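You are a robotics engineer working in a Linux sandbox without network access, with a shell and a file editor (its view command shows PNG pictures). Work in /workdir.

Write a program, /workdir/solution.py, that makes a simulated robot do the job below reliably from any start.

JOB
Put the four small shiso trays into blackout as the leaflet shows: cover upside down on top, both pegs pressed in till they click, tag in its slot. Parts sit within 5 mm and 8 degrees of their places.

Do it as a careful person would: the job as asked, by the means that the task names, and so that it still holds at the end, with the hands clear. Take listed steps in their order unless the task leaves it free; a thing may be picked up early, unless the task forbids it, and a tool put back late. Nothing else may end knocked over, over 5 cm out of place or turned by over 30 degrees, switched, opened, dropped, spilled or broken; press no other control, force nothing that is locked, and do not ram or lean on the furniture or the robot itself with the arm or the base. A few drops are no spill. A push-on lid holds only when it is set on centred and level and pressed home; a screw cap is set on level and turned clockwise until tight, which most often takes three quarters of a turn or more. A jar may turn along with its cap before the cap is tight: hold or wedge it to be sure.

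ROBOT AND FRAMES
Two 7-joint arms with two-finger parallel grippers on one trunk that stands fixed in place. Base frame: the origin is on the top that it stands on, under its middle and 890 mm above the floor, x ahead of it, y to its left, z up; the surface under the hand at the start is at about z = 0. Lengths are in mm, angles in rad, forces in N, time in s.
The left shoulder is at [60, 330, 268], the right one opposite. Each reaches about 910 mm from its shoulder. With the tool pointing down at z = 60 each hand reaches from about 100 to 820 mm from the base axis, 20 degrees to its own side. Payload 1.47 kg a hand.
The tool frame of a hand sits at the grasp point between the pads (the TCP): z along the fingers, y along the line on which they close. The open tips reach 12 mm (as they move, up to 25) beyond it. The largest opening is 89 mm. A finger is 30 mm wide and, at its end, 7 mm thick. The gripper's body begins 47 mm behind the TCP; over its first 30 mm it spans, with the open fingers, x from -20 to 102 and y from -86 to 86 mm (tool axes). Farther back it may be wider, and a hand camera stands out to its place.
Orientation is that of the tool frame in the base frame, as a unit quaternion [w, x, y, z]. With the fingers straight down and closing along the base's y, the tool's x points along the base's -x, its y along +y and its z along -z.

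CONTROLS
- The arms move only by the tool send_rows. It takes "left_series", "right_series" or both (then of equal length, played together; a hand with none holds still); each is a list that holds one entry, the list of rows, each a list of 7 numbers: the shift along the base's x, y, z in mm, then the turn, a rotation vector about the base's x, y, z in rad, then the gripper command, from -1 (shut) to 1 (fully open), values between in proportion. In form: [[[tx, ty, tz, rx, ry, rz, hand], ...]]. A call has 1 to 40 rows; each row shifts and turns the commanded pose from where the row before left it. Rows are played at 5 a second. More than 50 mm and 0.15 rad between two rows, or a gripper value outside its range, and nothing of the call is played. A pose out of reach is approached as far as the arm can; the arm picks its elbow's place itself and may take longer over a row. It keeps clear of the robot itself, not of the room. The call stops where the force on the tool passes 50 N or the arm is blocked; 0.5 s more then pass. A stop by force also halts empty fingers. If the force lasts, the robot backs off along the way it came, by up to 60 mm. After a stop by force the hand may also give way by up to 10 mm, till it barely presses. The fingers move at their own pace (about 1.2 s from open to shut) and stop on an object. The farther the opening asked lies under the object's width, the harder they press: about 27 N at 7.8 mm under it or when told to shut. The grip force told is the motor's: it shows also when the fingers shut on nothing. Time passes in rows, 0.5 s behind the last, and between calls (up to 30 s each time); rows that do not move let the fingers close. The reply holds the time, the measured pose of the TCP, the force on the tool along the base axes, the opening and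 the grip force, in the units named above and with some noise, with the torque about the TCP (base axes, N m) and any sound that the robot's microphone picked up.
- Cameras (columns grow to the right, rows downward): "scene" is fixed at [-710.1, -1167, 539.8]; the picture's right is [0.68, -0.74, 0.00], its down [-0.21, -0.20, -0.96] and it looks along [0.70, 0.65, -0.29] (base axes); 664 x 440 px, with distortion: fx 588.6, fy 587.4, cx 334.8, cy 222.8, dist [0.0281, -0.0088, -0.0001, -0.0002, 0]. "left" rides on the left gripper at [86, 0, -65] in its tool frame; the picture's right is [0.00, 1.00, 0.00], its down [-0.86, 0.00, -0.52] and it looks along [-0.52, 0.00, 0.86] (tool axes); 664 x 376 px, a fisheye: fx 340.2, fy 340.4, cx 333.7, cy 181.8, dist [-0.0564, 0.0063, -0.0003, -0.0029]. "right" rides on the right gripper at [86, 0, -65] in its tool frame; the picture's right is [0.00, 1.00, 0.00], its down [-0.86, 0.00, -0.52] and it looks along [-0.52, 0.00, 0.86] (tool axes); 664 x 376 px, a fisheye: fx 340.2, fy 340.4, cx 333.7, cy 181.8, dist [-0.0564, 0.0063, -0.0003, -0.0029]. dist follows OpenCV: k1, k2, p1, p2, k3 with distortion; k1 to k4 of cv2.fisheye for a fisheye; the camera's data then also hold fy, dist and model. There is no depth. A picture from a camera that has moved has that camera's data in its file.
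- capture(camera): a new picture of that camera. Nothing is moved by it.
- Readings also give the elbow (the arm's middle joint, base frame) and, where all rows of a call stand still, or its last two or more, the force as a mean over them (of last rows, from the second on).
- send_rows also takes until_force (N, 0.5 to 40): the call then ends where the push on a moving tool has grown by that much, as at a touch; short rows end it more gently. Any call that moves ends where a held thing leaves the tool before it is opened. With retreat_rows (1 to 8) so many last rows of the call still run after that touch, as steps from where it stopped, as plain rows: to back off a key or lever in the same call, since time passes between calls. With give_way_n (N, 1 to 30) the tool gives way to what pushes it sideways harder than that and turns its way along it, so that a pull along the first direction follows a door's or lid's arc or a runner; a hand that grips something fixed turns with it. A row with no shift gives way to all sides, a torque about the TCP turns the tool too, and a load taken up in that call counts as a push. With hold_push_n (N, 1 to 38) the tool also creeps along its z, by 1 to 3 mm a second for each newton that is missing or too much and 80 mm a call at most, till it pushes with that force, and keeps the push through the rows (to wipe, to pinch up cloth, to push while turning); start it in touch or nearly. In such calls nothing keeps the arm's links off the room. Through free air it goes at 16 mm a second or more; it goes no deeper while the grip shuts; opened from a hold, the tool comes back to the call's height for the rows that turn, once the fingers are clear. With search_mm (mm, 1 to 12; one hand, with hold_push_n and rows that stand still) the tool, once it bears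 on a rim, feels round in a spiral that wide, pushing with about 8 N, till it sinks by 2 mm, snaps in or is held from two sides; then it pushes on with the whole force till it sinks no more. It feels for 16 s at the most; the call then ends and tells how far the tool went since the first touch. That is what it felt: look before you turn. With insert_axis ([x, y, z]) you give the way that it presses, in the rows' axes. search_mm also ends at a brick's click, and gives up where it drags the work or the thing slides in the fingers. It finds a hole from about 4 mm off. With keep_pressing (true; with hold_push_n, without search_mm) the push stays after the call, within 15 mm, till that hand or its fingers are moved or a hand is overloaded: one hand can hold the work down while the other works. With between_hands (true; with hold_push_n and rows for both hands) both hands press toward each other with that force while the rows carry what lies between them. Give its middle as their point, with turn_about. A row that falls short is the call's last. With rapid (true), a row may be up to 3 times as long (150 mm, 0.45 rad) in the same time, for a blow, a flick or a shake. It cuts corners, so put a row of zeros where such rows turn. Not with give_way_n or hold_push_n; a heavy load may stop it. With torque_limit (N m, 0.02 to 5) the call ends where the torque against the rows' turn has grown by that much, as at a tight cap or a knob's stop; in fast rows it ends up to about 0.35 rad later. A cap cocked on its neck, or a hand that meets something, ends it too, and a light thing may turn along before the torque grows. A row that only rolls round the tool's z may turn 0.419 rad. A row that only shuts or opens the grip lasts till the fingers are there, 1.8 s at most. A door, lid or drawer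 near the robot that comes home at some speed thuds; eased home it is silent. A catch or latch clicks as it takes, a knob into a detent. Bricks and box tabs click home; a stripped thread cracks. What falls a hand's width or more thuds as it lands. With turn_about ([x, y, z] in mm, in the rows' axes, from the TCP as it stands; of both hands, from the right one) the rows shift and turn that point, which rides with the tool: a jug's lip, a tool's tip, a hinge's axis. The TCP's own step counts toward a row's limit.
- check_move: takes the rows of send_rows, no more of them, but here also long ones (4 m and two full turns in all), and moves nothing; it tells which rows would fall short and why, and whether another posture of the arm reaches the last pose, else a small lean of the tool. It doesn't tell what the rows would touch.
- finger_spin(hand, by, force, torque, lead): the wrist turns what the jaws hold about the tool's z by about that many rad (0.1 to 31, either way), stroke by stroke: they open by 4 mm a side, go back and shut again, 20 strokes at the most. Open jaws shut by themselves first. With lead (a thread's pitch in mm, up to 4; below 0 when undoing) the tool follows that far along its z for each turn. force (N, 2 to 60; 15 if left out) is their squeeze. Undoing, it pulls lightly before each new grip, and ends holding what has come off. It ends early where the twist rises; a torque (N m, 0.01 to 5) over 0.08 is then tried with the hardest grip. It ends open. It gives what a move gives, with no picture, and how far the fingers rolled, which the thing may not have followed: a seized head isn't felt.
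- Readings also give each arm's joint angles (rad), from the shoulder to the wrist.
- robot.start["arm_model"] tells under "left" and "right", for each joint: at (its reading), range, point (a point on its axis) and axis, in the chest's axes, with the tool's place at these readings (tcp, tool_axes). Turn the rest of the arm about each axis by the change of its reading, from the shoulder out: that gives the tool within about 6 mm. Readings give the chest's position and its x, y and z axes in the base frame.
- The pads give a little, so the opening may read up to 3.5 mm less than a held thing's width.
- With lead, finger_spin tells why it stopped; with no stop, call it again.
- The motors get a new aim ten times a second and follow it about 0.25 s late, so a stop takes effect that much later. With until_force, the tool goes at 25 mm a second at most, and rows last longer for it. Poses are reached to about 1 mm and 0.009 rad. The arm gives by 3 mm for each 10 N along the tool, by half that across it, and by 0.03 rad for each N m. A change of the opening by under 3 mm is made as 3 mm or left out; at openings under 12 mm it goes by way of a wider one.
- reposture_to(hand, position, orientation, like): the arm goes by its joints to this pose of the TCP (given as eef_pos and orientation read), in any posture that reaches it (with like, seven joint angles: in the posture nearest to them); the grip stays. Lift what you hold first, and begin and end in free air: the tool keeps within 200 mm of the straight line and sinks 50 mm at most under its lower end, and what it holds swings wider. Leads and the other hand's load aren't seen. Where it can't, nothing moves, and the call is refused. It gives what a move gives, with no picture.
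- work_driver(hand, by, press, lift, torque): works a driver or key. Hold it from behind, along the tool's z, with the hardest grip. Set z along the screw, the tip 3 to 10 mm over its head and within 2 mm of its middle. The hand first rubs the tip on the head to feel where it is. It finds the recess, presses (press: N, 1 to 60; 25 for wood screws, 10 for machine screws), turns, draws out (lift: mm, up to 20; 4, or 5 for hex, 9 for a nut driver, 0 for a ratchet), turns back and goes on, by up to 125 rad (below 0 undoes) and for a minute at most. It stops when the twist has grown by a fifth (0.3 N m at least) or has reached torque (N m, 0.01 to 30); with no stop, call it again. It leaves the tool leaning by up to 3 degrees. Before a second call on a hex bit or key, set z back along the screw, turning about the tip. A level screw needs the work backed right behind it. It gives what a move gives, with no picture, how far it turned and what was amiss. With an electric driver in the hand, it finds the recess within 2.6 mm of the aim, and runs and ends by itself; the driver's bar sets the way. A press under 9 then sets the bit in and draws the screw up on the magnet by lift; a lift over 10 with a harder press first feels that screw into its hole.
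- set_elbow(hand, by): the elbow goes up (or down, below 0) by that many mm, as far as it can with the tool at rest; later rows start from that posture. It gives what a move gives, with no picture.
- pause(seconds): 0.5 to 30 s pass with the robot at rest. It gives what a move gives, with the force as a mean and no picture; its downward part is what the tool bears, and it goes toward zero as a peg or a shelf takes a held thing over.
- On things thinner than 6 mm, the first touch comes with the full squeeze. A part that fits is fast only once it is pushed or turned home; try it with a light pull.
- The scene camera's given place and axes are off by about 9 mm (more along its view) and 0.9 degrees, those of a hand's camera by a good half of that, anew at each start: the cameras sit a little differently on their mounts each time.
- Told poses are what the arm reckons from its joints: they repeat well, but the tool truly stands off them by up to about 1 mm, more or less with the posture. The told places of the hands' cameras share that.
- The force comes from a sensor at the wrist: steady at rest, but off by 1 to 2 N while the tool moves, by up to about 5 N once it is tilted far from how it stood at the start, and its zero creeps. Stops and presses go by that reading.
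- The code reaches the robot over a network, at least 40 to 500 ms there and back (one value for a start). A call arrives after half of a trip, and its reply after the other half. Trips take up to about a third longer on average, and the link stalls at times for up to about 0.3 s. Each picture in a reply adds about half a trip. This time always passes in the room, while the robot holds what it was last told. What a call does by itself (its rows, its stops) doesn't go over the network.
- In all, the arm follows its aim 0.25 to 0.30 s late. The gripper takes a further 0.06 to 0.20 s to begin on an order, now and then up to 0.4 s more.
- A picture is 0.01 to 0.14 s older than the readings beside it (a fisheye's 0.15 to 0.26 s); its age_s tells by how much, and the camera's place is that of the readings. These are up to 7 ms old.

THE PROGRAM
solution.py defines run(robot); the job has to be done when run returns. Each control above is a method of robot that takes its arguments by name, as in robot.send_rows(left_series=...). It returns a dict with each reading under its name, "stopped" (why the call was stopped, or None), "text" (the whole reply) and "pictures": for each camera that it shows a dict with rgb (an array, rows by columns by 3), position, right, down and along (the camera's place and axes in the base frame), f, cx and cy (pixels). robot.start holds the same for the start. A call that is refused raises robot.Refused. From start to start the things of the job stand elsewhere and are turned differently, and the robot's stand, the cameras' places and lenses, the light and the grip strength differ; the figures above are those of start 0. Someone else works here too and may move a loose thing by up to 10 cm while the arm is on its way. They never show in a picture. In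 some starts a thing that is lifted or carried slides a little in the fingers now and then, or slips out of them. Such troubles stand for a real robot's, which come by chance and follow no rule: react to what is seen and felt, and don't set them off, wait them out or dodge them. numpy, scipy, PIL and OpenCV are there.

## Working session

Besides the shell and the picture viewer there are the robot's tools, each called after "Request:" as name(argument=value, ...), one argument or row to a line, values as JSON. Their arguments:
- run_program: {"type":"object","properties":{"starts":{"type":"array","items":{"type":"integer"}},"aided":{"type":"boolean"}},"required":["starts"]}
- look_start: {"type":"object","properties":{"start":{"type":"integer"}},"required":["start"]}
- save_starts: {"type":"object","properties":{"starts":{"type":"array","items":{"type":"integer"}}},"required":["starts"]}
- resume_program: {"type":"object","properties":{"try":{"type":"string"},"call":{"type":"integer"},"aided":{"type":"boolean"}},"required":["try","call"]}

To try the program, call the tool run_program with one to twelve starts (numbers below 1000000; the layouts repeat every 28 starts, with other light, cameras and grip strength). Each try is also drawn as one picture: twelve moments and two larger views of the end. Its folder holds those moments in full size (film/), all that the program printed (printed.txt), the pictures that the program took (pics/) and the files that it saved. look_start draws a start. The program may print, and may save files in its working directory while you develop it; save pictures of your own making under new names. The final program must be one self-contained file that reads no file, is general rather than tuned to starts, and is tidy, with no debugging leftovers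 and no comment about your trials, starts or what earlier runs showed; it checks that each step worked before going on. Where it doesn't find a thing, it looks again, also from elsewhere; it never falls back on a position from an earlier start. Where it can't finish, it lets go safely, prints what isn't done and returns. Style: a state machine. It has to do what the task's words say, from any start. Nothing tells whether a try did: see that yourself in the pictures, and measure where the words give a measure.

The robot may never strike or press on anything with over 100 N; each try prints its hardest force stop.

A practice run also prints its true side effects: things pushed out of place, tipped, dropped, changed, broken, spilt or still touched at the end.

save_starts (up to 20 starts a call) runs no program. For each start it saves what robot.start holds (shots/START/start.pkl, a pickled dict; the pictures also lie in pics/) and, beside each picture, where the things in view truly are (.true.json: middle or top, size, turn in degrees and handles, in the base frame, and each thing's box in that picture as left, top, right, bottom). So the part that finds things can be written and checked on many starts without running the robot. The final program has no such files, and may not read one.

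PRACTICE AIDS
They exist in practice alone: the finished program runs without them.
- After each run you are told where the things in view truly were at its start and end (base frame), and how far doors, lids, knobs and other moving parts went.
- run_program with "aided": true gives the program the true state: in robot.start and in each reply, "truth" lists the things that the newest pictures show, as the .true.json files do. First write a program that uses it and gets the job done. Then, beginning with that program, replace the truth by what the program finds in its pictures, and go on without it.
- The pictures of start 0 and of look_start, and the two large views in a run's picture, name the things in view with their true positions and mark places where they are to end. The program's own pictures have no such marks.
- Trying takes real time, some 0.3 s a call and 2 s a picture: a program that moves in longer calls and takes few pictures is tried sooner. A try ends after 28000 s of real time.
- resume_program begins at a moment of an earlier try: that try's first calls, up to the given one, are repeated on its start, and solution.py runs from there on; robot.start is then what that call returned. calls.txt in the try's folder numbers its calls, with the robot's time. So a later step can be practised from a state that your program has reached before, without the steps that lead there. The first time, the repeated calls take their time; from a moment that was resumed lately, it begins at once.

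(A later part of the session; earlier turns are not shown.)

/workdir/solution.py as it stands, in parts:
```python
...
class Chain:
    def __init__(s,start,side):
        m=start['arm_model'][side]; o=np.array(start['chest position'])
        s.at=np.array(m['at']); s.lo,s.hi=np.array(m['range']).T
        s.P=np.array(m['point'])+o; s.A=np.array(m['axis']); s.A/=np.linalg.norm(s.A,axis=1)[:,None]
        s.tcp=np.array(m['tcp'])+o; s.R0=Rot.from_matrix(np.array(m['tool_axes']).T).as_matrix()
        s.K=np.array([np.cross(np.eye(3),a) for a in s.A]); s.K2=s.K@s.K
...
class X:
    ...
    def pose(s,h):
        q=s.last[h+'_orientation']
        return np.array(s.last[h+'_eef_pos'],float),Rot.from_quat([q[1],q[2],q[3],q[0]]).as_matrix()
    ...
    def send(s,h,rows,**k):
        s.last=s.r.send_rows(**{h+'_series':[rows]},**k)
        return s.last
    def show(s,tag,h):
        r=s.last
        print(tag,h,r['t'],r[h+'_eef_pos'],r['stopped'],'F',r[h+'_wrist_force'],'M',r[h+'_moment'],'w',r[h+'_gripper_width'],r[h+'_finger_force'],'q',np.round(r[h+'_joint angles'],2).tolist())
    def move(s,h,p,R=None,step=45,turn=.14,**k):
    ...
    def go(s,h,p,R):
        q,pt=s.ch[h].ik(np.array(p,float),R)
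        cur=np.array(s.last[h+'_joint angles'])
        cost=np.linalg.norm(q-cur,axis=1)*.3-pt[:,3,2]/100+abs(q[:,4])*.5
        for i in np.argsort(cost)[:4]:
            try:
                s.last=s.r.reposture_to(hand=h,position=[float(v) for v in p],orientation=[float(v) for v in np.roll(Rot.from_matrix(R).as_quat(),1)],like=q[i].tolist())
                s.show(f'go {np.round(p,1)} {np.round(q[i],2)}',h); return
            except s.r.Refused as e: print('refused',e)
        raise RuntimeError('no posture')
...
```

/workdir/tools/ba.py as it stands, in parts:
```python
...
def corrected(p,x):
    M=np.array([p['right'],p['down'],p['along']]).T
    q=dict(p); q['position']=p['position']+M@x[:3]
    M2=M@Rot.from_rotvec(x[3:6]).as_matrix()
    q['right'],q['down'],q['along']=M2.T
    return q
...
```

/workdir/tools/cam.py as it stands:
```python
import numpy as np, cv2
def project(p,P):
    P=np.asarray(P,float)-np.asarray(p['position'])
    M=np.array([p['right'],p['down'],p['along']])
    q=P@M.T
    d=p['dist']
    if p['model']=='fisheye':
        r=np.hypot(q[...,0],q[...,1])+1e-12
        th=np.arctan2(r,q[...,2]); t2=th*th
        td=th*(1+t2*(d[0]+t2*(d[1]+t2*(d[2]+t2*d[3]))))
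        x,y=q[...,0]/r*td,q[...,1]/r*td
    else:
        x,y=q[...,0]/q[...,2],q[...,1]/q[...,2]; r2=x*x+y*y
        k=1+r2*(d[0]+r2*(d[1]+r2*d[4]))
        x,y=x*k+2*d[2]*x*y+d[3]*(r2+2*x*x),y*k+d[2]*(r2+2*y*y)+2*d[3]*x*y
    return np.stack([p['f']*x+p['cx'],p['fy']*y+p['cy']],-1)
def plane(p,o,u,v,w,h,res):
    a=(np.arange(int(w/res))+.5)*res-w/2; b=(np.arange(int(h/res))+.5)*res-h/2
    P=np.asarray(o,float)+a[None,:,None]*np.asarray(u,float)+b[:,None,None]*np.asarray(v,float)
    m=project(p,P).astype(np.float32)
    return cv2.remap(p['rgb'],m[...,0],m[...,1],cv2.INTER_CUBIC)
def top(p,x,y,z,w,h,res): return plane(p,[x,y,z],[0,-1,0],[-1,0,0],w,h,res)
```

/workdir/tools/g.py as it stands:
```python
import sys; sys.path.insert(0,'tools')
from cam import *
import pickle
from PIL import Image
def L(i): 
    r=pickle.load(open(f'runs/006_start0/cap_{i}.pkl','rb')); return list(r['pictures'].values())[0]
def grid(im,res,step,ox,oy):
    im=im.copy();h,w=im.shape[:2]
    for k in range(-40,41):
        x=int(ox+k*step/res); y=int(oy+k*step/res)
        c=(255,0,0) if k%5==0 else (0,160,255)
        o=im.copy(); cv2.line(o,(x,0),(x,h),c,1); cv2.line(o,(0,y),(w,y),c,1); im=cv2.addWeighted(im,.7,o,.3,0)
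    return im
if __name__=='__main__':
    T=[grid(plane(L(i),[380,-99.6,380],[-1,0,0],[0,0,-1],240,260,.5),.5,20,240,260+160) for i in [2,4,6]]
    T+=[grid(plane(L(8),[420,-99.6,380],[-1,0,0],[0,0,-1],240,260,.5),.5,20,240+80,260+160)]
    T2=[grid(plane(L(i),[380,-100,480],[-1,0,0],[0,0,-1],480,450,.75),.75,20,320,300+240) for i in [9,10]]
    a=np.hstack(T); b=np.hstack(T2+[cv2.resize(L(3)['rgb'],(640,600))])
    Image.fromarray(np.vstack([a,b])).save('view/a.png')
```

View /workdir/view/b.png

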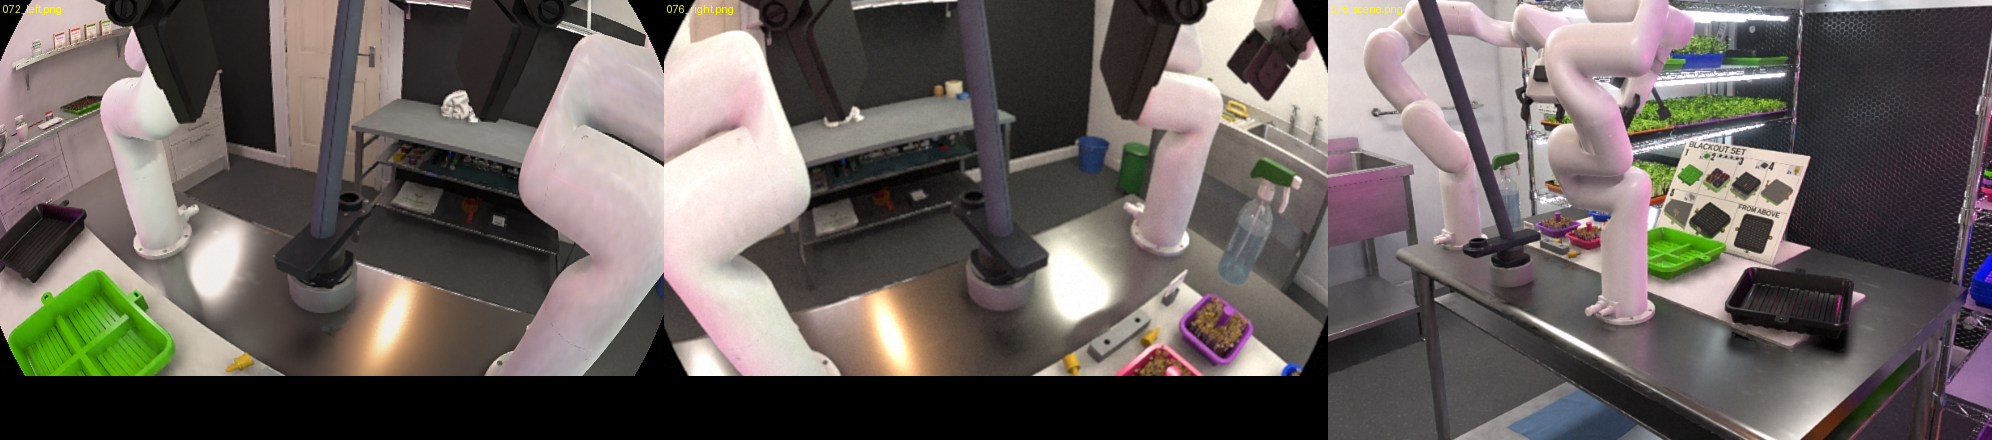

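Request:
run_program(
  starts=[3],
  aided=true,
)

```text
start 3: the program crashed; ended at 15 s after 7 calls; force stops 0; side effects: none; picture: runs/007_start3/film.png
truly, at the start (base frame, mm): square watering tray middle [331.0, -180.0, 28.0], turned -90.0 degrees; small shiso tray middle [285.0, 215.0, 40.0], turned -76.0 degrees; small shiso tray middle [423.0, 55.0, 40.0], turned 0.0 degrees; small shiso tray middle [285.0, 55.0, 40.0], turned 91.0 degrees; small shiso tray middle [463.0, 320.0, 32.0], turned -106.0 degrees; square cover tray middle [276.0, -580.0, 28.0], turned 89.0 degrees; crop tag middle [187.0, 200.0, 37.0], turned -90.0 degrees; rim peg middle [187.0, 115.0, 29.0], turned -90.0 degrees; rim peg middle [187.0, 55.0, 29.0], turned -90.0 degrees; misting bottle trigger middle [269.0, 358.0, 184.0], turned to -0.0 degrees (shut 0.0, open 20.0); misting bottle middle [239.0, 363.0, 114.0], turned 170.0 degrees; tray work board middle [325.0, -200.0, 17.0], turned -90.0 degrees; blackout leaflet middle [600.0, -198.0, 133.0], turned -89.0 degrees
truly, at the end (base frame, mm): square watering tray middle [331.0, -180.0, 28.0], turned -90.0 degrees; small shiso tray middle [285.0, 215.0, 40.0], turned -76.0 degrees; small shiso tray middle [423.0, 55.0, 40.0], turned 0.0 degrees; small shiso tray middle [285.0, 55.0, 40.0], turned 91.0 degrees; small shiso tray middle [463.0, 320.0, 32.0], turned -106.0 degrees; square cover tray middle [276.0, -580.0, 28.0], turned 89.0 degrees; crop tag middle [187.0, 200.0, 37.0], turned -90.0 degrees; rim peg middle [187.0, 115.0, 29.0], turned -90.0 degrees; rim peg middle [187.0, 55.0, 29.0], turned -90.0 degrees; misting bottle trigger middle [269.0, 358.0, 184.0], turned to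 -0.0 degrees (shut 0.0, open 20.0); misting bottle middle [239.0, 363.0, 114.0], turned 170.0 degrees
truly, parts that move: misting bottle trigger turns from 0 (shut) to 20 (open) degrees: -0 at the start, -0 to -0 on the way, -0 at the end
go [ 315.8 -580.   247.8] [ 0.06 -0.03 -0.63  2.01 -0.3   1.62  2.63] right 6.6 [315.8, -579.8, 247.3] None F [0.3, -0.5, -0.6] M [0.04, 0.07, -0.03] w 88.8 0.0 q [0.03, -0.02, -0.6, 2.01, -0.29, 1.62, 2.63]
move [ 276.  -619.8  247.8] right 11.4 [276.3, -620.0, 247.8] None F [-0.3, -0.4, -0.6] M [0.12, -0.03, -0.02] w 88.8 0.1 q [0.26, 0.74, -1.72, 1.9, 0.69, 1.97, 3.06]
move [ 236.2 -580.   247.8] right 15.0 [259.4, -603.0, 247.4] None F [0.3, -0.2, -0.2] M [0.09, 0.02, 0.02] w 88.8 0.0 q [-0.1, 1.61, -2.23, 2.09, 1.19, 2.7, 3.06]
Traceback (most recent call last):
  File "solution.py", line 100, in run
    x.view('right',C,300,-180,0)
    ~~~~~~^^^^^^^^^^^^^^^^^^^^^^
  File "solution.py", line 92, in view
    (s.go if go else s.move)(h,cam-R@np.array([86,0,-65.]),R)
    ~~~~~~~~~~~~~~~~~~~~~~~~^^^^^^^^^^^^^^^^^^^^^^^^^^^^^^^^^
  File "solution.py", line 59, in move
    if not k and np.linalg.norm(s.pose(h)[0]-p)>12: raise RuntimeError('short')
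                                                    ^^^^^^^^^^^^^^^^^^^^^^^^^^^
RuntimeError: short
```

```bash
cd /workdir; mkdir -p src; cat > src/a_head.py <<'E'
"""Blackout set: four shiso trays into the watering tray, the cover upside down on top,
two pegs pressed home and the crop tag in its slot.

Lengths are in mm and angles in rad. A pose is a pair (position, rotation matrix) in the base frame.
"""
import itertools

import cv2
import numpy as np
from scipy.optimize import least_squares
from scipy.spatial.transform import Rotation

DEG = np.pi / 180
X, Y, Z = np.eye(3)
DOWN = np.diag([-1.0, 1.0, -1.0])
SIDES = ("left", "right")


class Trouble(Exception):
    """A step did not work; the state machine decides how to go on."""


class Unreachable(Trouble):
    """No clear way was found for a move."""


# ---------------------------------------------------------------- geometry

def vec(*values):
    return np.array(values, float)


def unit(v):
    return v / np.linalg.norm(v, axis=-1, keepdims=True)


def turn(rotvec):
    return Rotation.from_rotvec(rotvec).as_matrix()


def rotvec(matrix):
    return Rotation.from_matrix(matrix).as_rotvec()


def heading(angle):
    return vec(np.cos(angle), np.sin(angle), 0)


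def bearing(v):
    return np.arctan2(v[1], v[0])


def wrap(angle, period=2 * np.pi):
    return (angle + period / 2) % period - period / 2


def tool_axes(along, closing):
    """Tool orientation whose fingers point `along` and close along `closing`."""
    z = unit(along)
    y = unit(closing - z * (closing @ z))
    return np.column_stack([np.cross(y, z), y, z])


def pointing_down(yaw):
    return turn(Z * yaw) @ DOWN


def compose(a, b):
    return a[0] + a[1] @ b[0], a[1] @ b[1]


def inverse(a):
    return -a[1].T @ a[0], a[1].T


def shifted(pose, offset):
    return pose[0] + offset, pose[1]


def between(a, b, step, angle):
    """Evenly spaced poses after `a` up to `b`."""
    shift, spin = b[0] - a[0], rotvec(b[1] @ a[1].T)
    n = int(max(1, np.ceil(np.linalg.norm(shift) / step), np.ceil(np.linalg.norm(spin) / angle)))
    return [(a[0] + shift * k / n, turn(spin * k / n) @ a[1]) for k in range(1, n + 1)]


class Box:
    """An obstacle: a box with rounded edges."""

    def __init__(self, centre, size, axes=np.eye(3), radius=0.0):
        self.centre, self.axes, self.radius = np.asarray(centre, float), axes, radius
        self.half = np.maximum(np.asarray(size, float) / 2 - radius, 0)

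    def distance(self, points):
        d = np.abs((points - self.centre) @ self.axes) - self.half
        return np.linalg.norm(np.maximum(d, 0), axis=-1) + np.minimum(d.max(-1), 0) - self.radius


def upright_box(xy, size, z0, z1, yaw=0.0, radius=0.0):
    return Box([xy[0], xy[1], (z0 + z1) / 2], [size[0], size[1], z1 - z0], turn(Z * yaw), radius)

E
cat > src/b_arm.py <<'E'

# ---------------------------------------------------------------- the robot

FULL_OPENING = 89.0
ROBOT_STAND = [Box([0, 0, 40], [130, 130, 140], radius=30), Box([-45, 0, 70], [190, 80, 50]),
               Box([-100, 0, 440], [50, 50, 800], turn(Y * -14 * DEG), 25)]


def tip_length(opening):
    """How far the finger tips stand beyond the TCP."""
    return float(np.interp(opening, [0, 16, 30, 50, 70, 89], [24.6, 25.2, 25, 23, 19, 12.5]))


def hand_spheres(opening):
    """The gripper as rows of (x, y, z, radius) in the tool frame."""
    tip, gap = tip_length(opening), opening / 2
    knuckle = np.interp(opening, [0, 40, 89], [47, 62, 77]), np.interp(opening, [0, 40, 89], [-46, -50, -68])
    rows = []
    for s in (-1, 1):
        rows += [(x, s * (gap + 3.5), tip - z, 3.5) for x in np.linspace(-12, 12, 5) for z in (3.5, 9)]
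        rows += [(x, s * (gap + 6.5), tip - z, 6.5) for x in (-9, 0, 9) for z in (17, 27, 37)]
        rows += [(x, s * (gap + 12), tip - 48, 10) for x in (-7, 7)]
        rows += [(0, s * knuckle[0], knuckle[1], 11), (0, s * (knuckle[0] + gap + 14) / 2, (knuckle[1] + tip - 48) / 2, 10)]
        rows += [(0, s * 33, -68, 26), (0, s * 24, -100, 33), (0, s * 14, -130, 38)]
    rows += [(0, 0, -68, 26), (0, 0, -170, 42), (0, 42, -165, 15), (-42, 0, -92, 21), (-42, 0, -112, 21),
             (90, 0, -79, 23), (60, 0, -103, 13)]
    return np.array(rows, float)


class Chain:
    """Kinematics of one arm; postures come as arrays of shape (n, 7)."""

    def __init__(self, start, side):
        model = start["arm_model"][side]
        chest = np.array(start["chest position"], float)
        self.at = np.array(model["at"])
        self.low, self.high = np.array(model["range"]).T
        self.points = np.array(model["point"]) + chest
        self.axes = unit(np.array(model["axis"]))
        self.tcp = np.array(model["tcp"]) + chest
        self.tool = Rotation.from_matrix(np.array(model["tool_axes"]).T).as_matrix()
        self.skew = np.array([np.cross(np.eye(3), a) for a in self.axes])
        self.skew2 = self.skew @ self.skew
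        self.base = self.points[0]

    def forward(self, q):
        """TCP, tool axes, joint axes and joint points."""
        n = len(q)
        rot, shift = np.tile(np.eye(3), (n, 1, 1)), np.zeros((n, 3))
        axes, points = np.empty((n, 7, 3)), np.empty((n, 7, 3))
        sin, ver = np.sin(q - self.at), 1 - np.cos(q - self.at)
        for i in range(7):
            axes[:, i], points[:, i] = rot @ self.axes[i], rot @ self.points[i] + shift
            rot = rot @ (np.eye(3) + sin[:, i, None, None] * self.skew[i] + ver[:, i, None, None] * self.skew2[i])
            shift = points[:, i] - rot @ self.points[i]
        return rot @ self.tcp + shift, rot @ self.tool, axes, points

    def pose(self, q):
        tcp, tool, _, _ = self.forward(q[None])
        return tcp[0], tool[0]

    def step(self, q, position, rotation, damping):
        """The smallest joint step toward a pose, and the error left before it."""
        tcp, tool, axes, points = self.forward(q)
        spin = Rotation.from_matrix(rotation @ tool.transpose(0, 2, 1)).as_rotvec()
        error = np.hstack([(position - tcp) / 300, spin])
        jt = np.concatenate([np.cross(axes, tcp[:, None] - points) / 300, axes], 2)
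        dq = (jt @ np.linalg.solve(jt.transpose(0, 2, 1) @ jt + damping * np.eye(6), error[..., None]))[..., 0]
        return dq / np.maximum(1, np.abs(dq).max(1) / 0.5)[:, None], np.linalg.norm(error, axis=1)

    def solve(self, position, rotation, rng):
        """Postures for n poses, each from a random guess, and which of them reach their pose."""
        q = rng.uniform(self.low * 0.85, self.high * 0.85, (len(position), 7))
        q[:, 1] *= 0.6
        q[:, 2] *= 0.5
        q[:, 3] = rng.uniform(1.0, 2.8, len(q))
        for _ in range(36):
            dq, error = self.step(q, position, rotation, 1e-3)
            q = np.clip(q + dq, self.low + 0.14, self.high - 0.12)
        return q, error < 2e-3

    def track(self, q, positions, rotations):
        """Follows paths of shape (steps, n, ...) as the controller does; gives the postures and which paths hold."""
        trace, good = [q], np.ones(len(q), bool)
        for position, rotation in zip(positions, rotations):
            for _ in range(3):
                dq, error = self.step(q, position, rotation, 1e-5)
                q = q + dq
            good &= (error < 6e-3) & (np.abs(q - trace[-1]).max(1) < 0.6)
            trace.append(q)
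        return np.array(trace), good

    def slack(self, q):
        return np.minimum(q - self.low, self.high - q).min(-1)

    def spheres(self, q, in_hand):
        """Centres (n, m, 3) and radii of the arm: 4 for the column, 4 upper arm, 5 forearm, 2 wrist, then `in_hand`."""
        tcp, tool, axes, p = self.forward(q)
        fore = unit(p[:, 4] - p[:, 3] - axes[:, 4] * ((p[:, 4] - p[:, 3]) * axes[:, 4]).sum(1, keepdims=True))
        crook = p[:, 3] + 60 * fore
        parts = [p[:, 0] - Z * h for h in (220, 150, 80, 0)]
        parts += [p[:, 1] + (p[:, 2] - p[:, 1]) * f for f in (0.25, 0.5, 0.75)] + [p[:, 3]]
        parts += [crook + (p[:, 4] - crook) * f for f in (0.2, 0.4, 0.6, 0.8, 1.0)]
        parts += [p[:, 6] - tool[:, :, 2] * h for h in (55, 100)]
        radii = [56, 52, 56, 72, 72, 62, 56, 72, 60, 48, 46, 54, 58, 48, 48]
        hand = tcp[:, None] + in_hand[:, :3] @ tool.transpose(0, 2, 1)
        return np.concatenate([np.stack(parts, 1), hand], 1), np.r_[radii, in_hand[:, 3]]


def sphere_gap(a, radii_a, b, radii_b):
    """Least gap between two sets of spheres, for each posture."""
    square = (a * a).sum(-1)[..., :, None] + (b * b).sum(-1)[..., None, :] - 2 * a @ b.swapaxes(-1, -2)
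    return (np.sqrt(np.maximum(square, 0)) - radii_a[:, None] - radii_b).min((-1, -2))


class Link:
    """The connection to the robot, with its newest readings."""

    def __init__(self, robot):
        self.robot, self.readings = robot, robot.start
        self.rng = np.random.default_rng(0)
        self.arms = {side: Arm(self, side) for side in SIDES}

    def call(self, name, **arguments):
        self.readings = getattr(self.robot, name)(**arguments)
        return self.readings


class Plan:
    """One way for an arm to follow a path: where it enters, and what that costs."""

    def __init__(self, arm, choice, path, postures, cost):
        self.arm, self.choice, self.path, self.cost = arm, choice, path, cost
        self.entry, self.exit = postures[0], postures[-1]


class Arm:
    """One arm: readings, collision-checked planning and moves."""

    def __init__(self, link, side):
        self.link, self.side = link, side
        self.chain = Chain(link.robot.start, side)
        self.asked = FULL_OPENING
        self.load = np.zeros((0, 4))

    def read(self, name):
        return np.array(self.link.readings[f"{self.side}_{name}"], float)

    @property
    def pose(self):
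        return self.read("eef_pos"), Rotation.from_quat(np.roll(self.read("orientation"), -1)).as_matrix()

    @property
    def posture(self):
        return self.read("joint angles")

    @property
    def opening(self):
        return float(self.read("gripper_width"))

    @property
    def force(self):
        return self.read("wrist_force")

    @property
    def other(self):
        return self.link.arms[SIDES[1 - SIDES.index(self.side)]]

    def shape(self, opening=None, load=None):
        return np.vstack([hand_spheres(self.opening if opening is None else opening), self.load if load is None else load])

    def body(self):
        """The spheres of the arm as it stands."""
        centres, radii = self.chain.spheres(self.posture[None], self.shape())
        return centres[0], radii

    def clearance(self, q, obstacles, shape, mind_other=True):
        """Room to spare for each posture; links and the hand's body are asked more room than the fingers."""
        centres, radii = self.chain.spheres(q, shape)
        moving, padded = centres[:, 4:], radii[4:] + np.clip(radii[4:] - 10, 0, 30) * 0.4
        room = (moving[..., 2] - padded).min(1) + 1.0
        for box in obstacles + ROBOT_STAND:
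            room = np.minimum(room, (box.distance(moving) - padded).min(1))
        coarse = np.flatnonzero(radii > 9)
        ends = coarse[coarse >= 13]
        room = np.minimum(room, sphere_gap(centres[:, ends], radii[ends], centres[:, :8], radii[:8]) + 4)
        room = np.minimum(room, sphere_gap(centres[:, 10:13], radii[10:13], centres[:, :4], radii[:4]) + 10)
        hand = coarse[coarse >= 15]
        room = np.minimum(room, sphere_gap(centres[:, hand], radii[hand], centres[:, 8:12], radii[8:12]) + 4)
        theirs, their_radii = self.other.body()
        keep = np.flatnonzero(their_radii > 9) if mind_other else np.arange(4)
        return np.minimum(room, sphere_gap(centres[:, coarse], radii[coarse], theirs[keep], their_radii[keep]) - 15)

    def plans(self, options, obstacles, opening=None, load=None, guesses=12, mind_other=True, from_here=False):
        """Ways to follow one of the options (choice, poses, penalty), cheapest first. All have as many poses."""
        if not options:
            return []
        counts = np.max([[len(between(a, b, 45, 0.2)) for a, b in zip(o[1], o[1][1:])] + [0] for o in options], 0)
        positions, rotations = [[o[1][0][0] for o in options]], [[o[1][0][1] for o in options]]
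        for leg, count in enumerate(counts[:-1]):
            (p0, r0), (p1, r1) = ([np.array([o[1][k][j] for o in options]) for j in (0, 1)] for k in (leg, leg + 1))
            spin = rotvec(r1 @ r0.transpose(0, 2, 1))
            for f in np.arange(1, count + 1) / count:
                positions.append(p0 + (p1 - p0) * f)
                rotations.append(turn(spin * f) @ r0)
        positions, rotations = np.array(positions), np.array(rotations)
        if from_here:
            index, q = np.arange(len(options)), np.tile(self.posture, (len(options), 1))
        else:
            index = np.flatnonzero(np.linalg.norm(positions - 247 * rotations[..., 2] - self.chain.base, axis=-1).max(0) < 730)
            index = np.repeat(index, guesses)
            if not len(index):
                return []
            q, solved = self.chain.solve(positions[0, index], rotations[0, index], self.link.rng)
            index, q = index[solved], q[solved]
        if not len(index):
            return []
        trace, good = self.chain.track(q, positions[1:, index], rotations[1:, index])
        slack = self.chain.slack(trace[1:] if from_here and len(trace) > 1 else trace).min(0)
        good &= (slack > (0.02 if from_here else 0.07)) & (trace[..., 3].min(0) > 0.4)
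        index, trace, slack = index[good], trace[:, good], slack[good]
        if not len(index):
            return []
        shape = self.shape(opening, load)
        room = np.min([self.clearance(q, obstacles, shape, mind_other) for q in trace[1 if from_here else 0:]], 0)
        elbow = np.min([self.chain.forward(q)[3][:, 3, 2] for q in trace[::3]], 0)
        cost = (np.array([options[i][2] for i in index]) + 4 * np.maximum(0, 0.35 - slack) + np.maximum(0, 520 - elbow) / 150
                + 0.12 * np.linalg.norm(trace[0] - self.posture, axis=1) + 0.15 * np.abs(trace[..., 4]).max(0)
                + 0.15 * np.abs(trace[..., 2]).max(0) + 2 * np.maximum(0, 0.9 - trace[..., 3].min(0))
                + 0.3 * np.abs(np.diff(trace, axis=0)).max((0, 2), initial=0) + np.maximum(0, 6 - room) / 6)
        order = [k for k in np.argsort(cost) if room[k] > 0]
        return [Plan(self, options[index[k]][0], options[index[k]][1], trace[:, k], cost[k]) for k in order]

    def route(self, goal, obstacles):
        """Postures that lead by straight joint moves from here to the goal, clear of the obstacles, or None."""
        here, shape = self.posture, self.shape()
        least = min(12.0, *(self.clearance(np.array([here, goal]), obstacles, shape) - 3))

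        def free(a, b):
            steps = np.linspace(a, b, 3 + int(np.abs(b - a).max() / 0.05))[1:-1]
            return self.clearance(steps, obstacles, shape).min() > least

        if free(here, goal):
            return [goal]
        rng = self.link.rng
        for spread in (0.3, 0.6, 1.0):
            vias = here + (goal - here) * rng.uniform(0.1, 0.9, (80, 1)) + rng.normal(0, spread, (80, 7))
            vias = np.clip(vias, self.chain.low + 0.15, self.chain.high - 0.15)
            vias = vias[(self.clearance(vias, obstacles, shape) > 25) & (self.chain.forward(vias)[0][:, 2] < 700)]
            length = np.linalg.norm(vias - here, axis=1) + np.linalg.norm(vias - goal, axis=1)
            for via in vias[np.argsort(length)[:25]]:
                if free(here, via) and free(via, goal):
                    return [via, goal]
        return None

    def reposture(self, goal, obstacles):
        """Goes to a posture by the joints, in pieces short enough to keep to the checked route."""
        stations = self.route(goal, obstacles)
        if stations is None:
            raise Unreachable(f"no free route for the {self.side} arm")
        for station in stations:
            here = self.posture
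            for q in np.linspace(here, station, 2 + int(np.abs(station - here).max() / 1.6))[1:]:
                position, rotation = self.chain.pose(q)
                orientation = np.roll(Rotation.from_matrix(rotation).as_quat(), 1)
                try:
                    reply = self.link.call("reposture_to", hand=self.side, position=position.tolist(),
                                           orientation=orientation.tolist(), like=q.tolist())
                except self.link.robot.Refused as refusal:
                    raise Unreachable(str(refusal))
                if reply["stopped"]:
                    raise Trouble(reply["stopped"])

    def rows(self, poses, step, angle):
        rows, last, command = [], self.pose, self.asked / FULL_OPENING * 2 - 1
        for target in poses:
            for pose in between(last, target, step, angle):
                rows.append([*(pose[0] - last[0]).tolist(), *rotvec(pose[1] @ last[1].T).tolist(), command])
                last = pose
        return rows

    def still(self, count):
        return [[0.0] * 6 + [self.asked / FULL_OPENING * 2 - 1]] * count

    def send(self, rows, **settings):
        return self.link.call("send_rows", **{f"{self.side}_series": [rows]}, **settings)

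    def in_reach(self, poses):
        """Asks the controller whether it can follow these poses."""
        rows = self.rows(poses, 4000, 1.5)
        return "fall short" not in self.link.robot.check_move(**{f"{self.side}_series": [rows]})["text"]

    def move(self, *poses, step=40.0, angle=0.14, exact=False):
        """Follows the poses in straight lines and checks that the tool arrived."""
        rows = self.rows(poses, step, angle) + self.still(2)
        for first in range(0, len(rows), 40):
            reply = self.send(rows[first:first + 40])
            if reply["stopped"]:
                raise Trouble(reply["stopped"])
        miss = np.linalg.norm(self.pose[0] - poses[-1][0]), np.linalg.norm(rotvec(self.pose[1] @ poses[-1][1].T))
        if miss[0] > 8 or miss[1] > 0.08:
            raise Unreachable(f"the {self.side} hand fell short by {miss[0]:.0f} mm")
        if exact and (miss[0] > 0.4 or miss[1] > 0.006):
            self.send(self.rows(poses[-1:], step, angle) + self.still(2))

    def feel(self, target, force, step=3.0):
        """Moves toward a pose till the push has grown by `force`; tells whether it touched."""
        rows = self.rows([target], step, 0.05)
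        for first in range(0, len(rows), 40):
            if self.send(rows[first:first + 40], until_force=force)["stopped"]:
                return True
        return False

    def grip(self, opening):
        self.asked = float(np.clip(opening, 0, FULL_OPENING))
        self.send(self.still(3))
        return self.opening

    def rest(self, seconds=0.5):
        self.link.call("pause", seconds=seconds)

E
cat > tools/dev.py <<'E'

# ---- dev helpers
import pickle, time
def truth(link,name):
    t=[t for t in link.readings['truth'] if name in t['name'] and 'trigger' not in t['name']]
    return t
def tshow(link,*names):
    for n in names:
        for a in truth(link,n): print('   TRUE',a['name'],a['centre'],a['yaw'],a['tilt'],a['foot_top_z'])
def show(arm,tag=''):
    r=arm.link.readings;h=arm.side
    snd=[l for l in r['text'].split('\n') if 'sound' in l or 'click' in l or 'thud' in l]
    print(tag,h,r['t'],r[h+'_eef_pos'],r['stopped'],'F',r[h+'_wrist_force'],'M',r[h+'_moment'],'w',r[h+'_gripper_width'],r[h+'_finger_force'],'q',np.round(r[h+'_joint angles'],2).tolist(),snd)
def true_obstacles(link):
    out=[]
    for t in link.robot.start['truth']:
        if 'trigger' in t['name'] or 'board' in t['name']: continue
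        if 'leaflet' in t['name']:
            out.append(Box(np.array(t['centre'])+[-48,0,0],[6,420,282],turn(Y*20*DEG))); out.append(Box(np.array(t['centre'])+[48,0,0],[100,420,265])); continue
        out.append(Box(t['centre'],t['size'],turn(Z*t['yaw']*DEG)))
    return out
_n=[0]
def snap(link,cam,name=None):
    link.call('pause',seconds=.5)
    r=link.robot.capture(camera=cam); r['state']=link.readings; _n[0]+=1
    pickle.dump(r,open(f'cap_{name or _n[0]}.pkl','wb')); 
    if 'truth' in r: link.readings=dict(link.readings,truth=r['truth'])
    return r
def dgo(arm,pose,obs,more=()):
    t=time.process_time()
    ps=arm.plans([(0,[pose,*more],0)],obs,guesses=40)
    for p in ps[:4]:
        try:
            arm.reposture(p.entry,obs); arm.move(pose); show(arm,f'go({time.process_time()-t:.1f}s)'); return True
        except Unreachable as e: print('unreach',e)
    print('NO WAY',arm.side,np.round(pose[0]),len(ps)); return False
def vpose(tgt,dist,yaw,pitch):
    R=turn(Z*yaw*DEG)@turn(Y*(31.2-pitch)*DEG)@DOWN
    cam=np.array(tgt,float)-R@np.array([-0.518,0,0.855])*dist
    return cam-R@np.array([86,0,-65.]),R
def dview(arm,obs,tgt,dist,yaw,pitch,name=None):
    if dgo(arm,vpose(tgt,dist,yaw,pitch),obs): return snap(arm.link,arm.side,name)
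E
cat > exp.py <<'E'
def run(robot):
    link=Link(robot); L,R=link.arms['left'],link.arms['right']; obs=true_obstacles(link)
    C=np.array([276,-580,48.])
    dview(R,obs,C,300,0,0,'c0')
    dview(R,obs,C,300,-90,0,'c1')
    dview(R,obs,C,300,-180,0,'c2')
    dview(R,obs,[396,-460,30],150,-180,70,'c3')
    dview(R,obs,[330,-460,30],150,-100,65,'c4')
    dview(L,obs,[423,55,50],170,-180,0,'t0')
    dview(L,obs,[423,55,50],170,-90,0,'t1')
    dview(L,obs,[423,55,40],170,-130,60,'t2')
    dview(L,obs,[285,55,40],170,-180,30,'t3')
    dgo(L,(vec(300,500,400),pointing_down(-1.5)),obs)
    dview(R,obs,[187,85,40],150,0,0,'p0')
    dview(R,obs,[187,85,40],150,40,60,'p1')
    dview(R,obs,[187,200,40],140,50,60,'g0')
    dview(R,obs,[187,200,50],130,90,0,'g1')
E
cat > tools/mk.sh <<'E'
#!/bin/bash
# dev build: src + dev helpers + exp.py
cd /workdir; cat src/[a-y]_*.py tools/dev.py ${1:-exp.py} > solution.py; python3 -c "import ast;ast.parse(open('solution.py').read())"
E
chmod +x tools/mk.sh; tools/mk.sh
```

```text
(no output)
```

Request:
run_program(
  starts=[3],
  aided=true,
)

```text
start 3: the program ran to its end; ended at 87 s after 57 calls; force stops 0; side effects: none; picture: runs/008_start3/film.png
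truly, at the start (base frame, mm): square watering tray middle [331.0, -180.0, 28.0], turned -90.0 degrees; small shiso tray middle [285.0, 215.0, 40.0], turned -76.0 degrees; small shiso tray middle [423.0, 55.0, 40.0], turned 0.0 degrees; small shiso tray middle [285.0, 55.0, 40.0], turned 91.0 degrees; small shiso tray middle [463.0, 320.0, 32.0], turned -106.0 degrees; square cover tray middle [276.0, -580.0, 28.0], turned 89.0 degrees; crop tag middle [187.0, 200.0, 37.0], turned -90.0 degrees; rim peg middle [187.0, 115.0, 29.0], turned -90.0 degrees; rim peg middle [187.0, 55.0, 29.0], turned -90.0 degrees; misting bottle trigger middle [269.0, 358.0, 184.0], turned to -0.0 degrees (shut 0.0, open 20.0); misting bottle middle [239.0, 363.0, 114.0], turned 170.0 degrees; tray work board middle [325.0, -200.0, 17.0], turned -90.0 degrees; blackout leaflet middle [600.0, -198.0, 133.0], turned -89.0 degrees
truly, at the end (base frame, mm): square watering tray middle [331.0, -180.0, 28.0], turned -90.0 degrees; small shiso tray middle [285.0, 215.0, 40.0], turned -76.0 degrees; small shiso tray middle [423.0, 55.0, 40.0], turned 0.0 degrees; small shiso tray middle [285.0, 55.0, 40.0], turned 91.0 degrees; small shiso tray middle [463.0, 320.0, 32.0], turned -106.0 degrees; square cover tray middle [276.0, -580.0, 28.0], turned 89.0 degrees; crop tag middle [187.0, 200.0, 37.0], turned -90.0 degrees; rim peg middle [187.0, 115.0, 29.0], turned -90.0 degrees; rim peg middle [187.0, 55.0, 29.0], turned -90.0 degrees; misting bottle middle [239.0, 363.0, 114.0], turned 170.0 degrees; misting bottle trigger middle [269.0, 358.0, 184.0], turned to -0.0 degrees (shut 0.0, open 20.0); tray work board middle [325.0, -200.0, 17.0], turned -90.0 degrees
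truly, parts that move: misting bottle trigger turns from 0 (shut) to 20 (open) degrees: -0 at the start, -0 to -0 on the way, -0 at the end
go(0.1s) right 11.0 [315.7, -579.7, 247.6] None F [-0.1, -0.4, -0.3] M [0.03, 0.0, -0.02] w 88.8 0.1 q [0.05, -0.03, -0.62, 2.02, -0.3, 1.62, 2.64] []
go(0.0s) right 24.0 [276.0, -620.4, 247.3] None F [0.5, -0.2, -0.7] M [0.12, 0.05, 0.04] w 88.8 0.0 q [-1.13, 0.02, 0.04, 1.96, 0.23, 1.66, -2.7] []
go(0.0s) right 29.3 [236.3, -580.9, 247.2] None F [0.1, -0.9, 0.4] M [0.16, 0.07, 0.06] w 88.8 0.0 q [-1.25, -0.77, -0.04, 2.73, 0.56, 1.09, -1.53] []
NO WAY right [ 429. -460.   84.] 0
go(0.0s) right 34.9 [334.7, -432.3, 87.0] None F [0.2, -0.8, 0.1] M [0.1, 0.05, -0.02] w 88.8 0.2 q [-0.12, -0.23, 0.12, 2.79, -0.77, 0.86, -0.8] []
go(0.1s) left 45.5 [382.9, 55.3, 119.3] None F [-0.2, -0.2, -0.2] M [0.0, -0.05, 0.01] w 88.8 0.1 q [0.78, -0.11, -0.01, 2.62, -1.05, 0.43, 1.7] []
go(0.0s) left 50.5 [423.0, 15.1, 119.9] None F [0.2, -0.2, 0.5] M [-0.01, 0.02, 0.01] w 88.8 0.0 q [1.1, 0.49, -0.27, 1.72, -0.24, 1.36, 2.51] []
go(0.1s) left 57.4 [449.2, 86.1, 109.3] None F [-0.2, -0.1, -0.2] M [-0.01, -0.03, 0.01] w 88.8 0.0 q [0.18, 0.26, 0.19, 2.12, 0.51, 1.01, 0.91] []
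go(0.0s) left 62.5 [285.4, 54.8, 119.9] None F [0.0, -0.1, 0.0] M [0.02, 0.0, 0.0] w 88.8 0.0 q [1.17, -0.23, -0.28, 2.62, -0.12, 0.73, 0.98] []
go(0.0s) left 68.4 [301.1, 499.9, 400.7] None F [0.1, -0.1, -0.1] M [0.01, -0.01, 0.0] w 88.8 0.0 q [-0.42, -0.59, -0.13, 2.07, -0.07, 1.66, 1.11] []
go(0.1s) right 73.7 [226.7, 85.1, 89.8] None F [-0.2, -0.5, -0.7] M [0.05, 0.02, -0.04] w 88.8 0.0 q [0.83, 0.35, 0.17, 2.04, 0.44, 1.11, -2.42] []
go(0.1s) right 80.6 [169.0, 70.5, 99.5] None F [-0.2, -0.4, -0.4] M [0.12, -0.04, 0.01] w 88.8 0.0 q [1.23, -0.09, 0.08, 2.66, -1.09, 0.31, -1.52] []
go(0.0s) right 85.2 [177.1, 189.5, 94.7] None F [0.1, -0.3, -0.5] M [0.11, -0.02, 0.01] w 88.8 0.1 q [1.36, 0.24, -0.04, 2.3, -0.97, 0.25, -1.77] []
NO WAY right [187. 240.  80.] 0
```

```bash
cd /workdir
cat > tools/cm.py <<'E'
import sys,pickle
from PIL import Image, ImageDraw
# usage: cm.py out cols scale run names...
out,cols,sc,run=sys.argv[1],int(sys.argv[2]),float(sys.argv[3]),sys.argv[4]
import glob
run=glob.glob(f'runs/{run}*')[0]
ims=[]
for n in sys.argv[5:]:
    try: r=pickle.load(open(f'{run}/cap_{n}.pkl','rb'))
    except FileNotFoundError: continue
    c,p=list(r['pictures'].items())[0]
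    im=Image.fromarray(p['rgb'])
    if c!='scene': im=im.rotate(180)
    im=im.resize((int(im.width*sc),int(im.height*sc)),Image.LANCZOS)
    ImageDraw.Draw(im).text((3,3),n,fill=(255,255,0)); ims.append(im)
w=max(i.width for i in ims);h=max(i.height for i in ims)
W=Image.new('RGB',(w*cols,h*((len(ims)+cols-1)//cols)))
for i,im in enumerate(ims): W.paste(im,(w*(i%cols),h*(i//cols)))
W.save(out)
E
python3 tools/cm.py view/a.png 2 1.4 008 c4 t0 t2 p0 p1 g0
```

```text
(no output)
```

View /workdir/view/a.png

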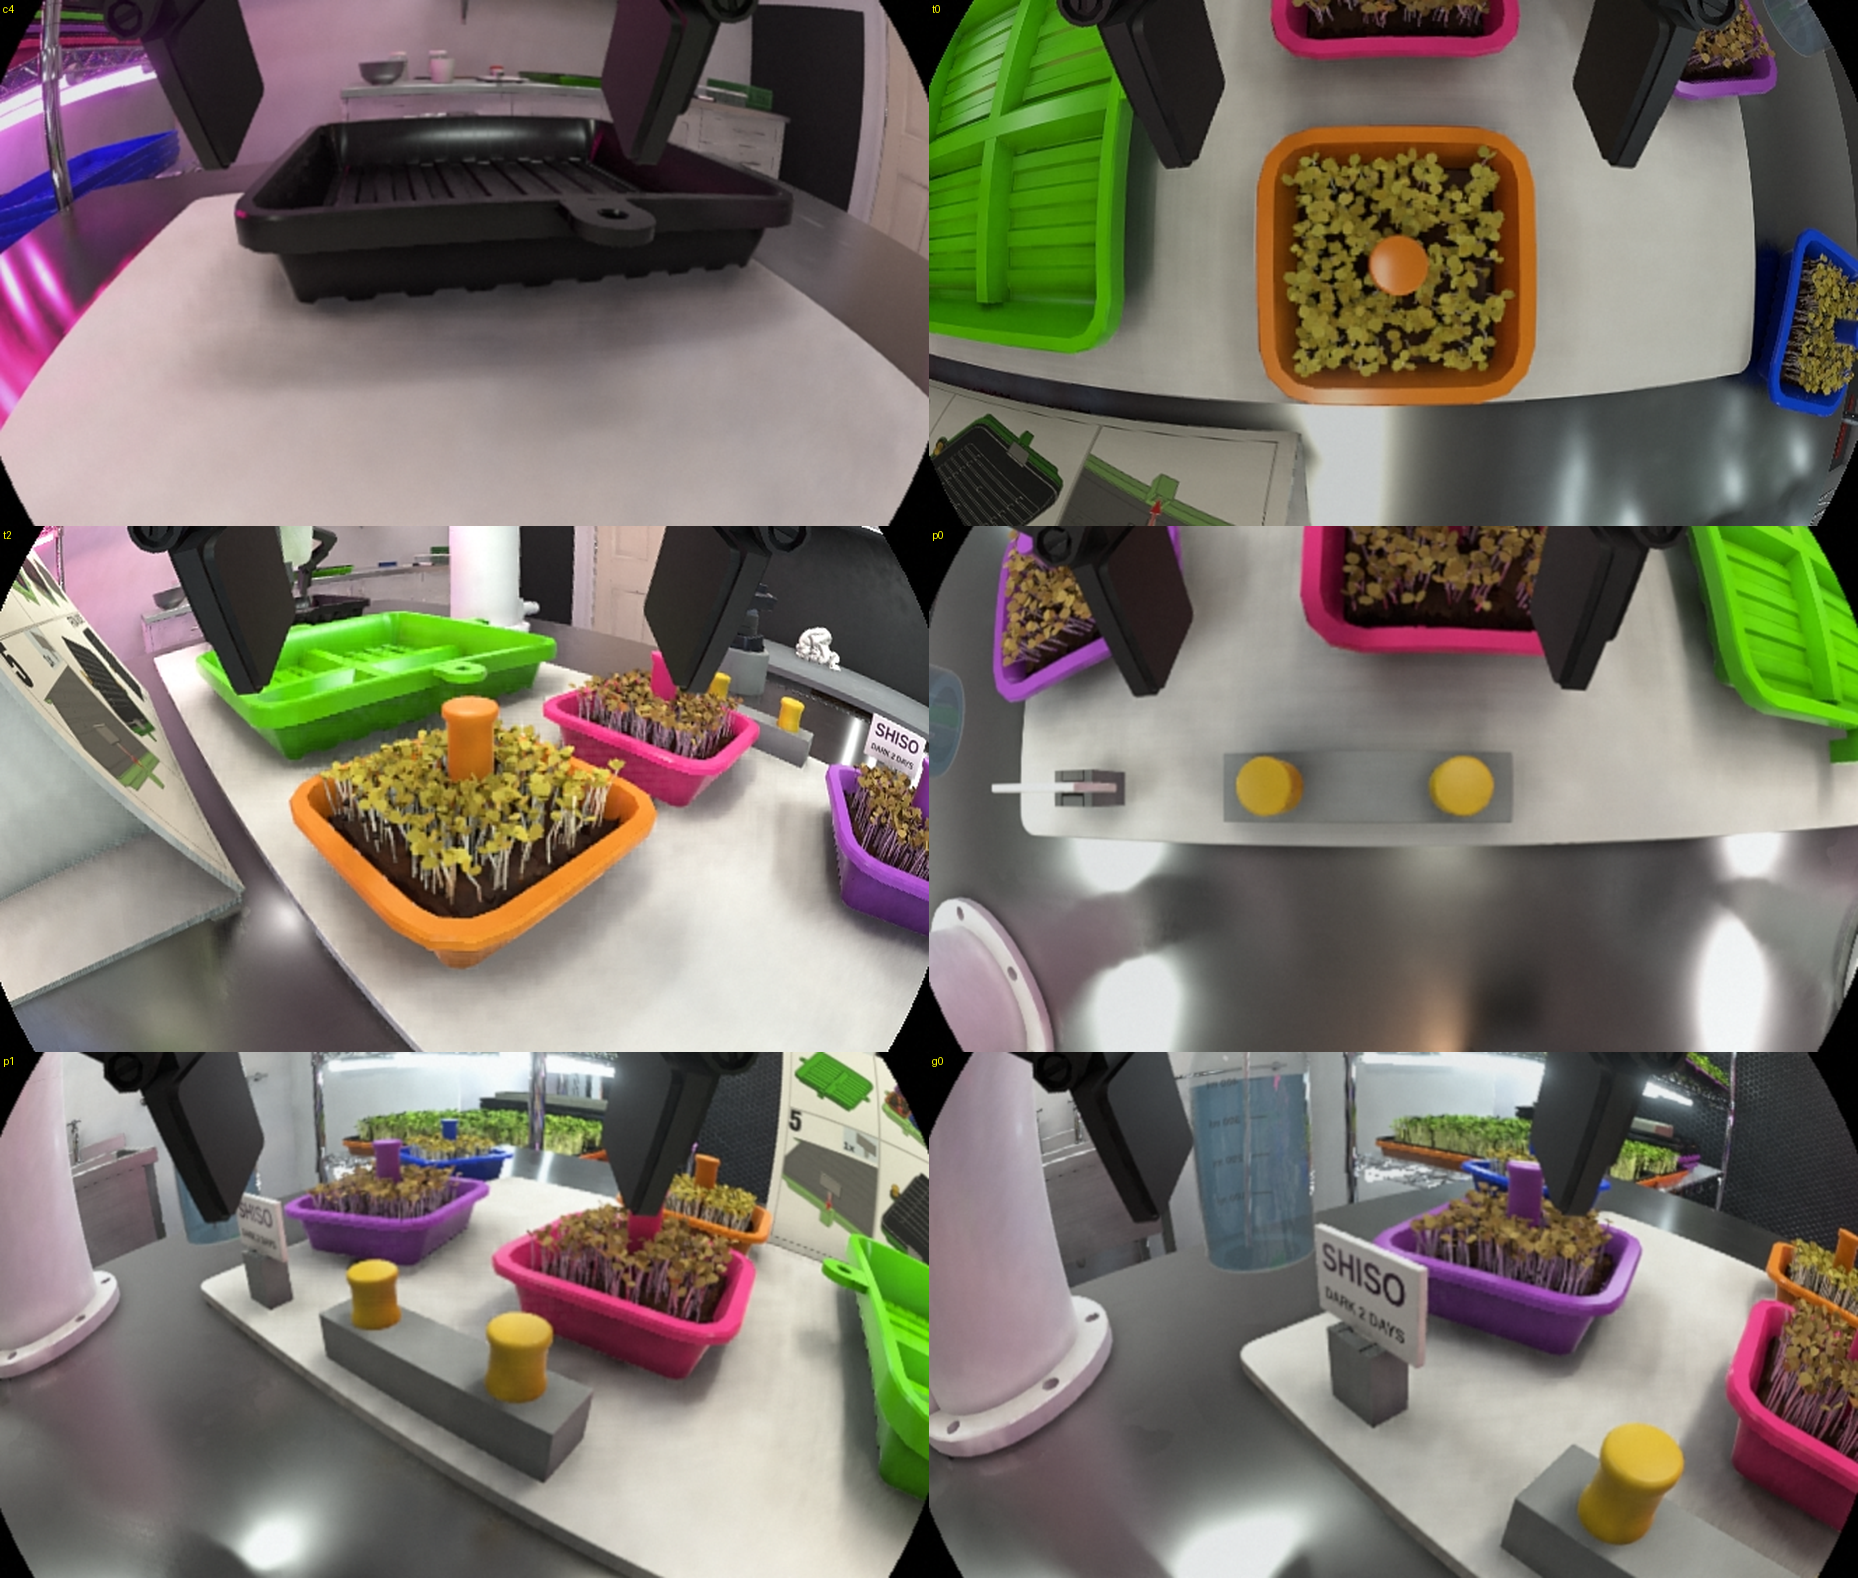

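```bash
cd /workdir; cat > tools/m1.py <<'E'
import sys; sys.path.insert(0,'tools')
from ba import *
from g import grid
from PIL import Image
def L(n,run='008_start3'): return list(pickle.load(open(f'runs/{run}/cap_{n}.pkl','rb'))['pictures'].values())[0]
xr=solve([L(n) for n in 'c0 c1 c2 c4 p0 p1 g0'.split()])
xl=solve([L(n) for n in 't0 t1 t2 t3'.split()])
def P(n,x,o,u,v,w,h,res,step): 
    im=plane(corrected(L(n),x),o,u,v,w,h,res); im=(255*(im/255.)**.7).astype(np.uint8); return grid(im,res,step,w/2/res,h/2/res)
T=[P('c4',xr,[276,-460,28],[-1,0,0],[0,0,-1],270,60,.15,10),P('c4',xr,[276,-480,28],[-1,0,0],[0,0,-1],270,60,.15,10)]
a=np.hstack([P('t0',xl,[423,55,38],[0,-1,0],[-1,0,0],120,120,.2,10),P('t1',xl,[423,55,38],[0,-1,0],[-1,0,0],120,120,.2,10),P('t3',xl,[423,55,38],[0,-1,0],[-1,0,0],120,120,.2,10)])
c,s=np.cos(np.radians(40)),np.sin(np.radians(40))
b=np.hstack([P('p1',xr,[187,55,38],[s,-c,0],[0,0,-1],45,45,.1,5),P('g0',xr,[187,200,38],[0,-1,0],[0,0,-1],67.5,67.5,.15,5),P('t2',xl,[423,55,58],[-.766,.643,0],[0,0,-1],45,45,.1,5),P('p0',xr,[187,85,28],[0,-1,0],[-1,0,0],112.5,112.5,.25,5)])
Image.fromarray(np.vstack(T+[a,b])).save('view/a.png')
E
python3 tools/m1.py
```

```text
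613 99 22.2942868344016 [ 2.4200e-02 -2.0900e-02 -2.8551e+00  1.3300e-02 -1.4900e-02 -2.4000e-03]
569 277 1.22807124739987 [-0.3634  0.3974 -2.7163  0.0108  0.0225 -0.0105]
```

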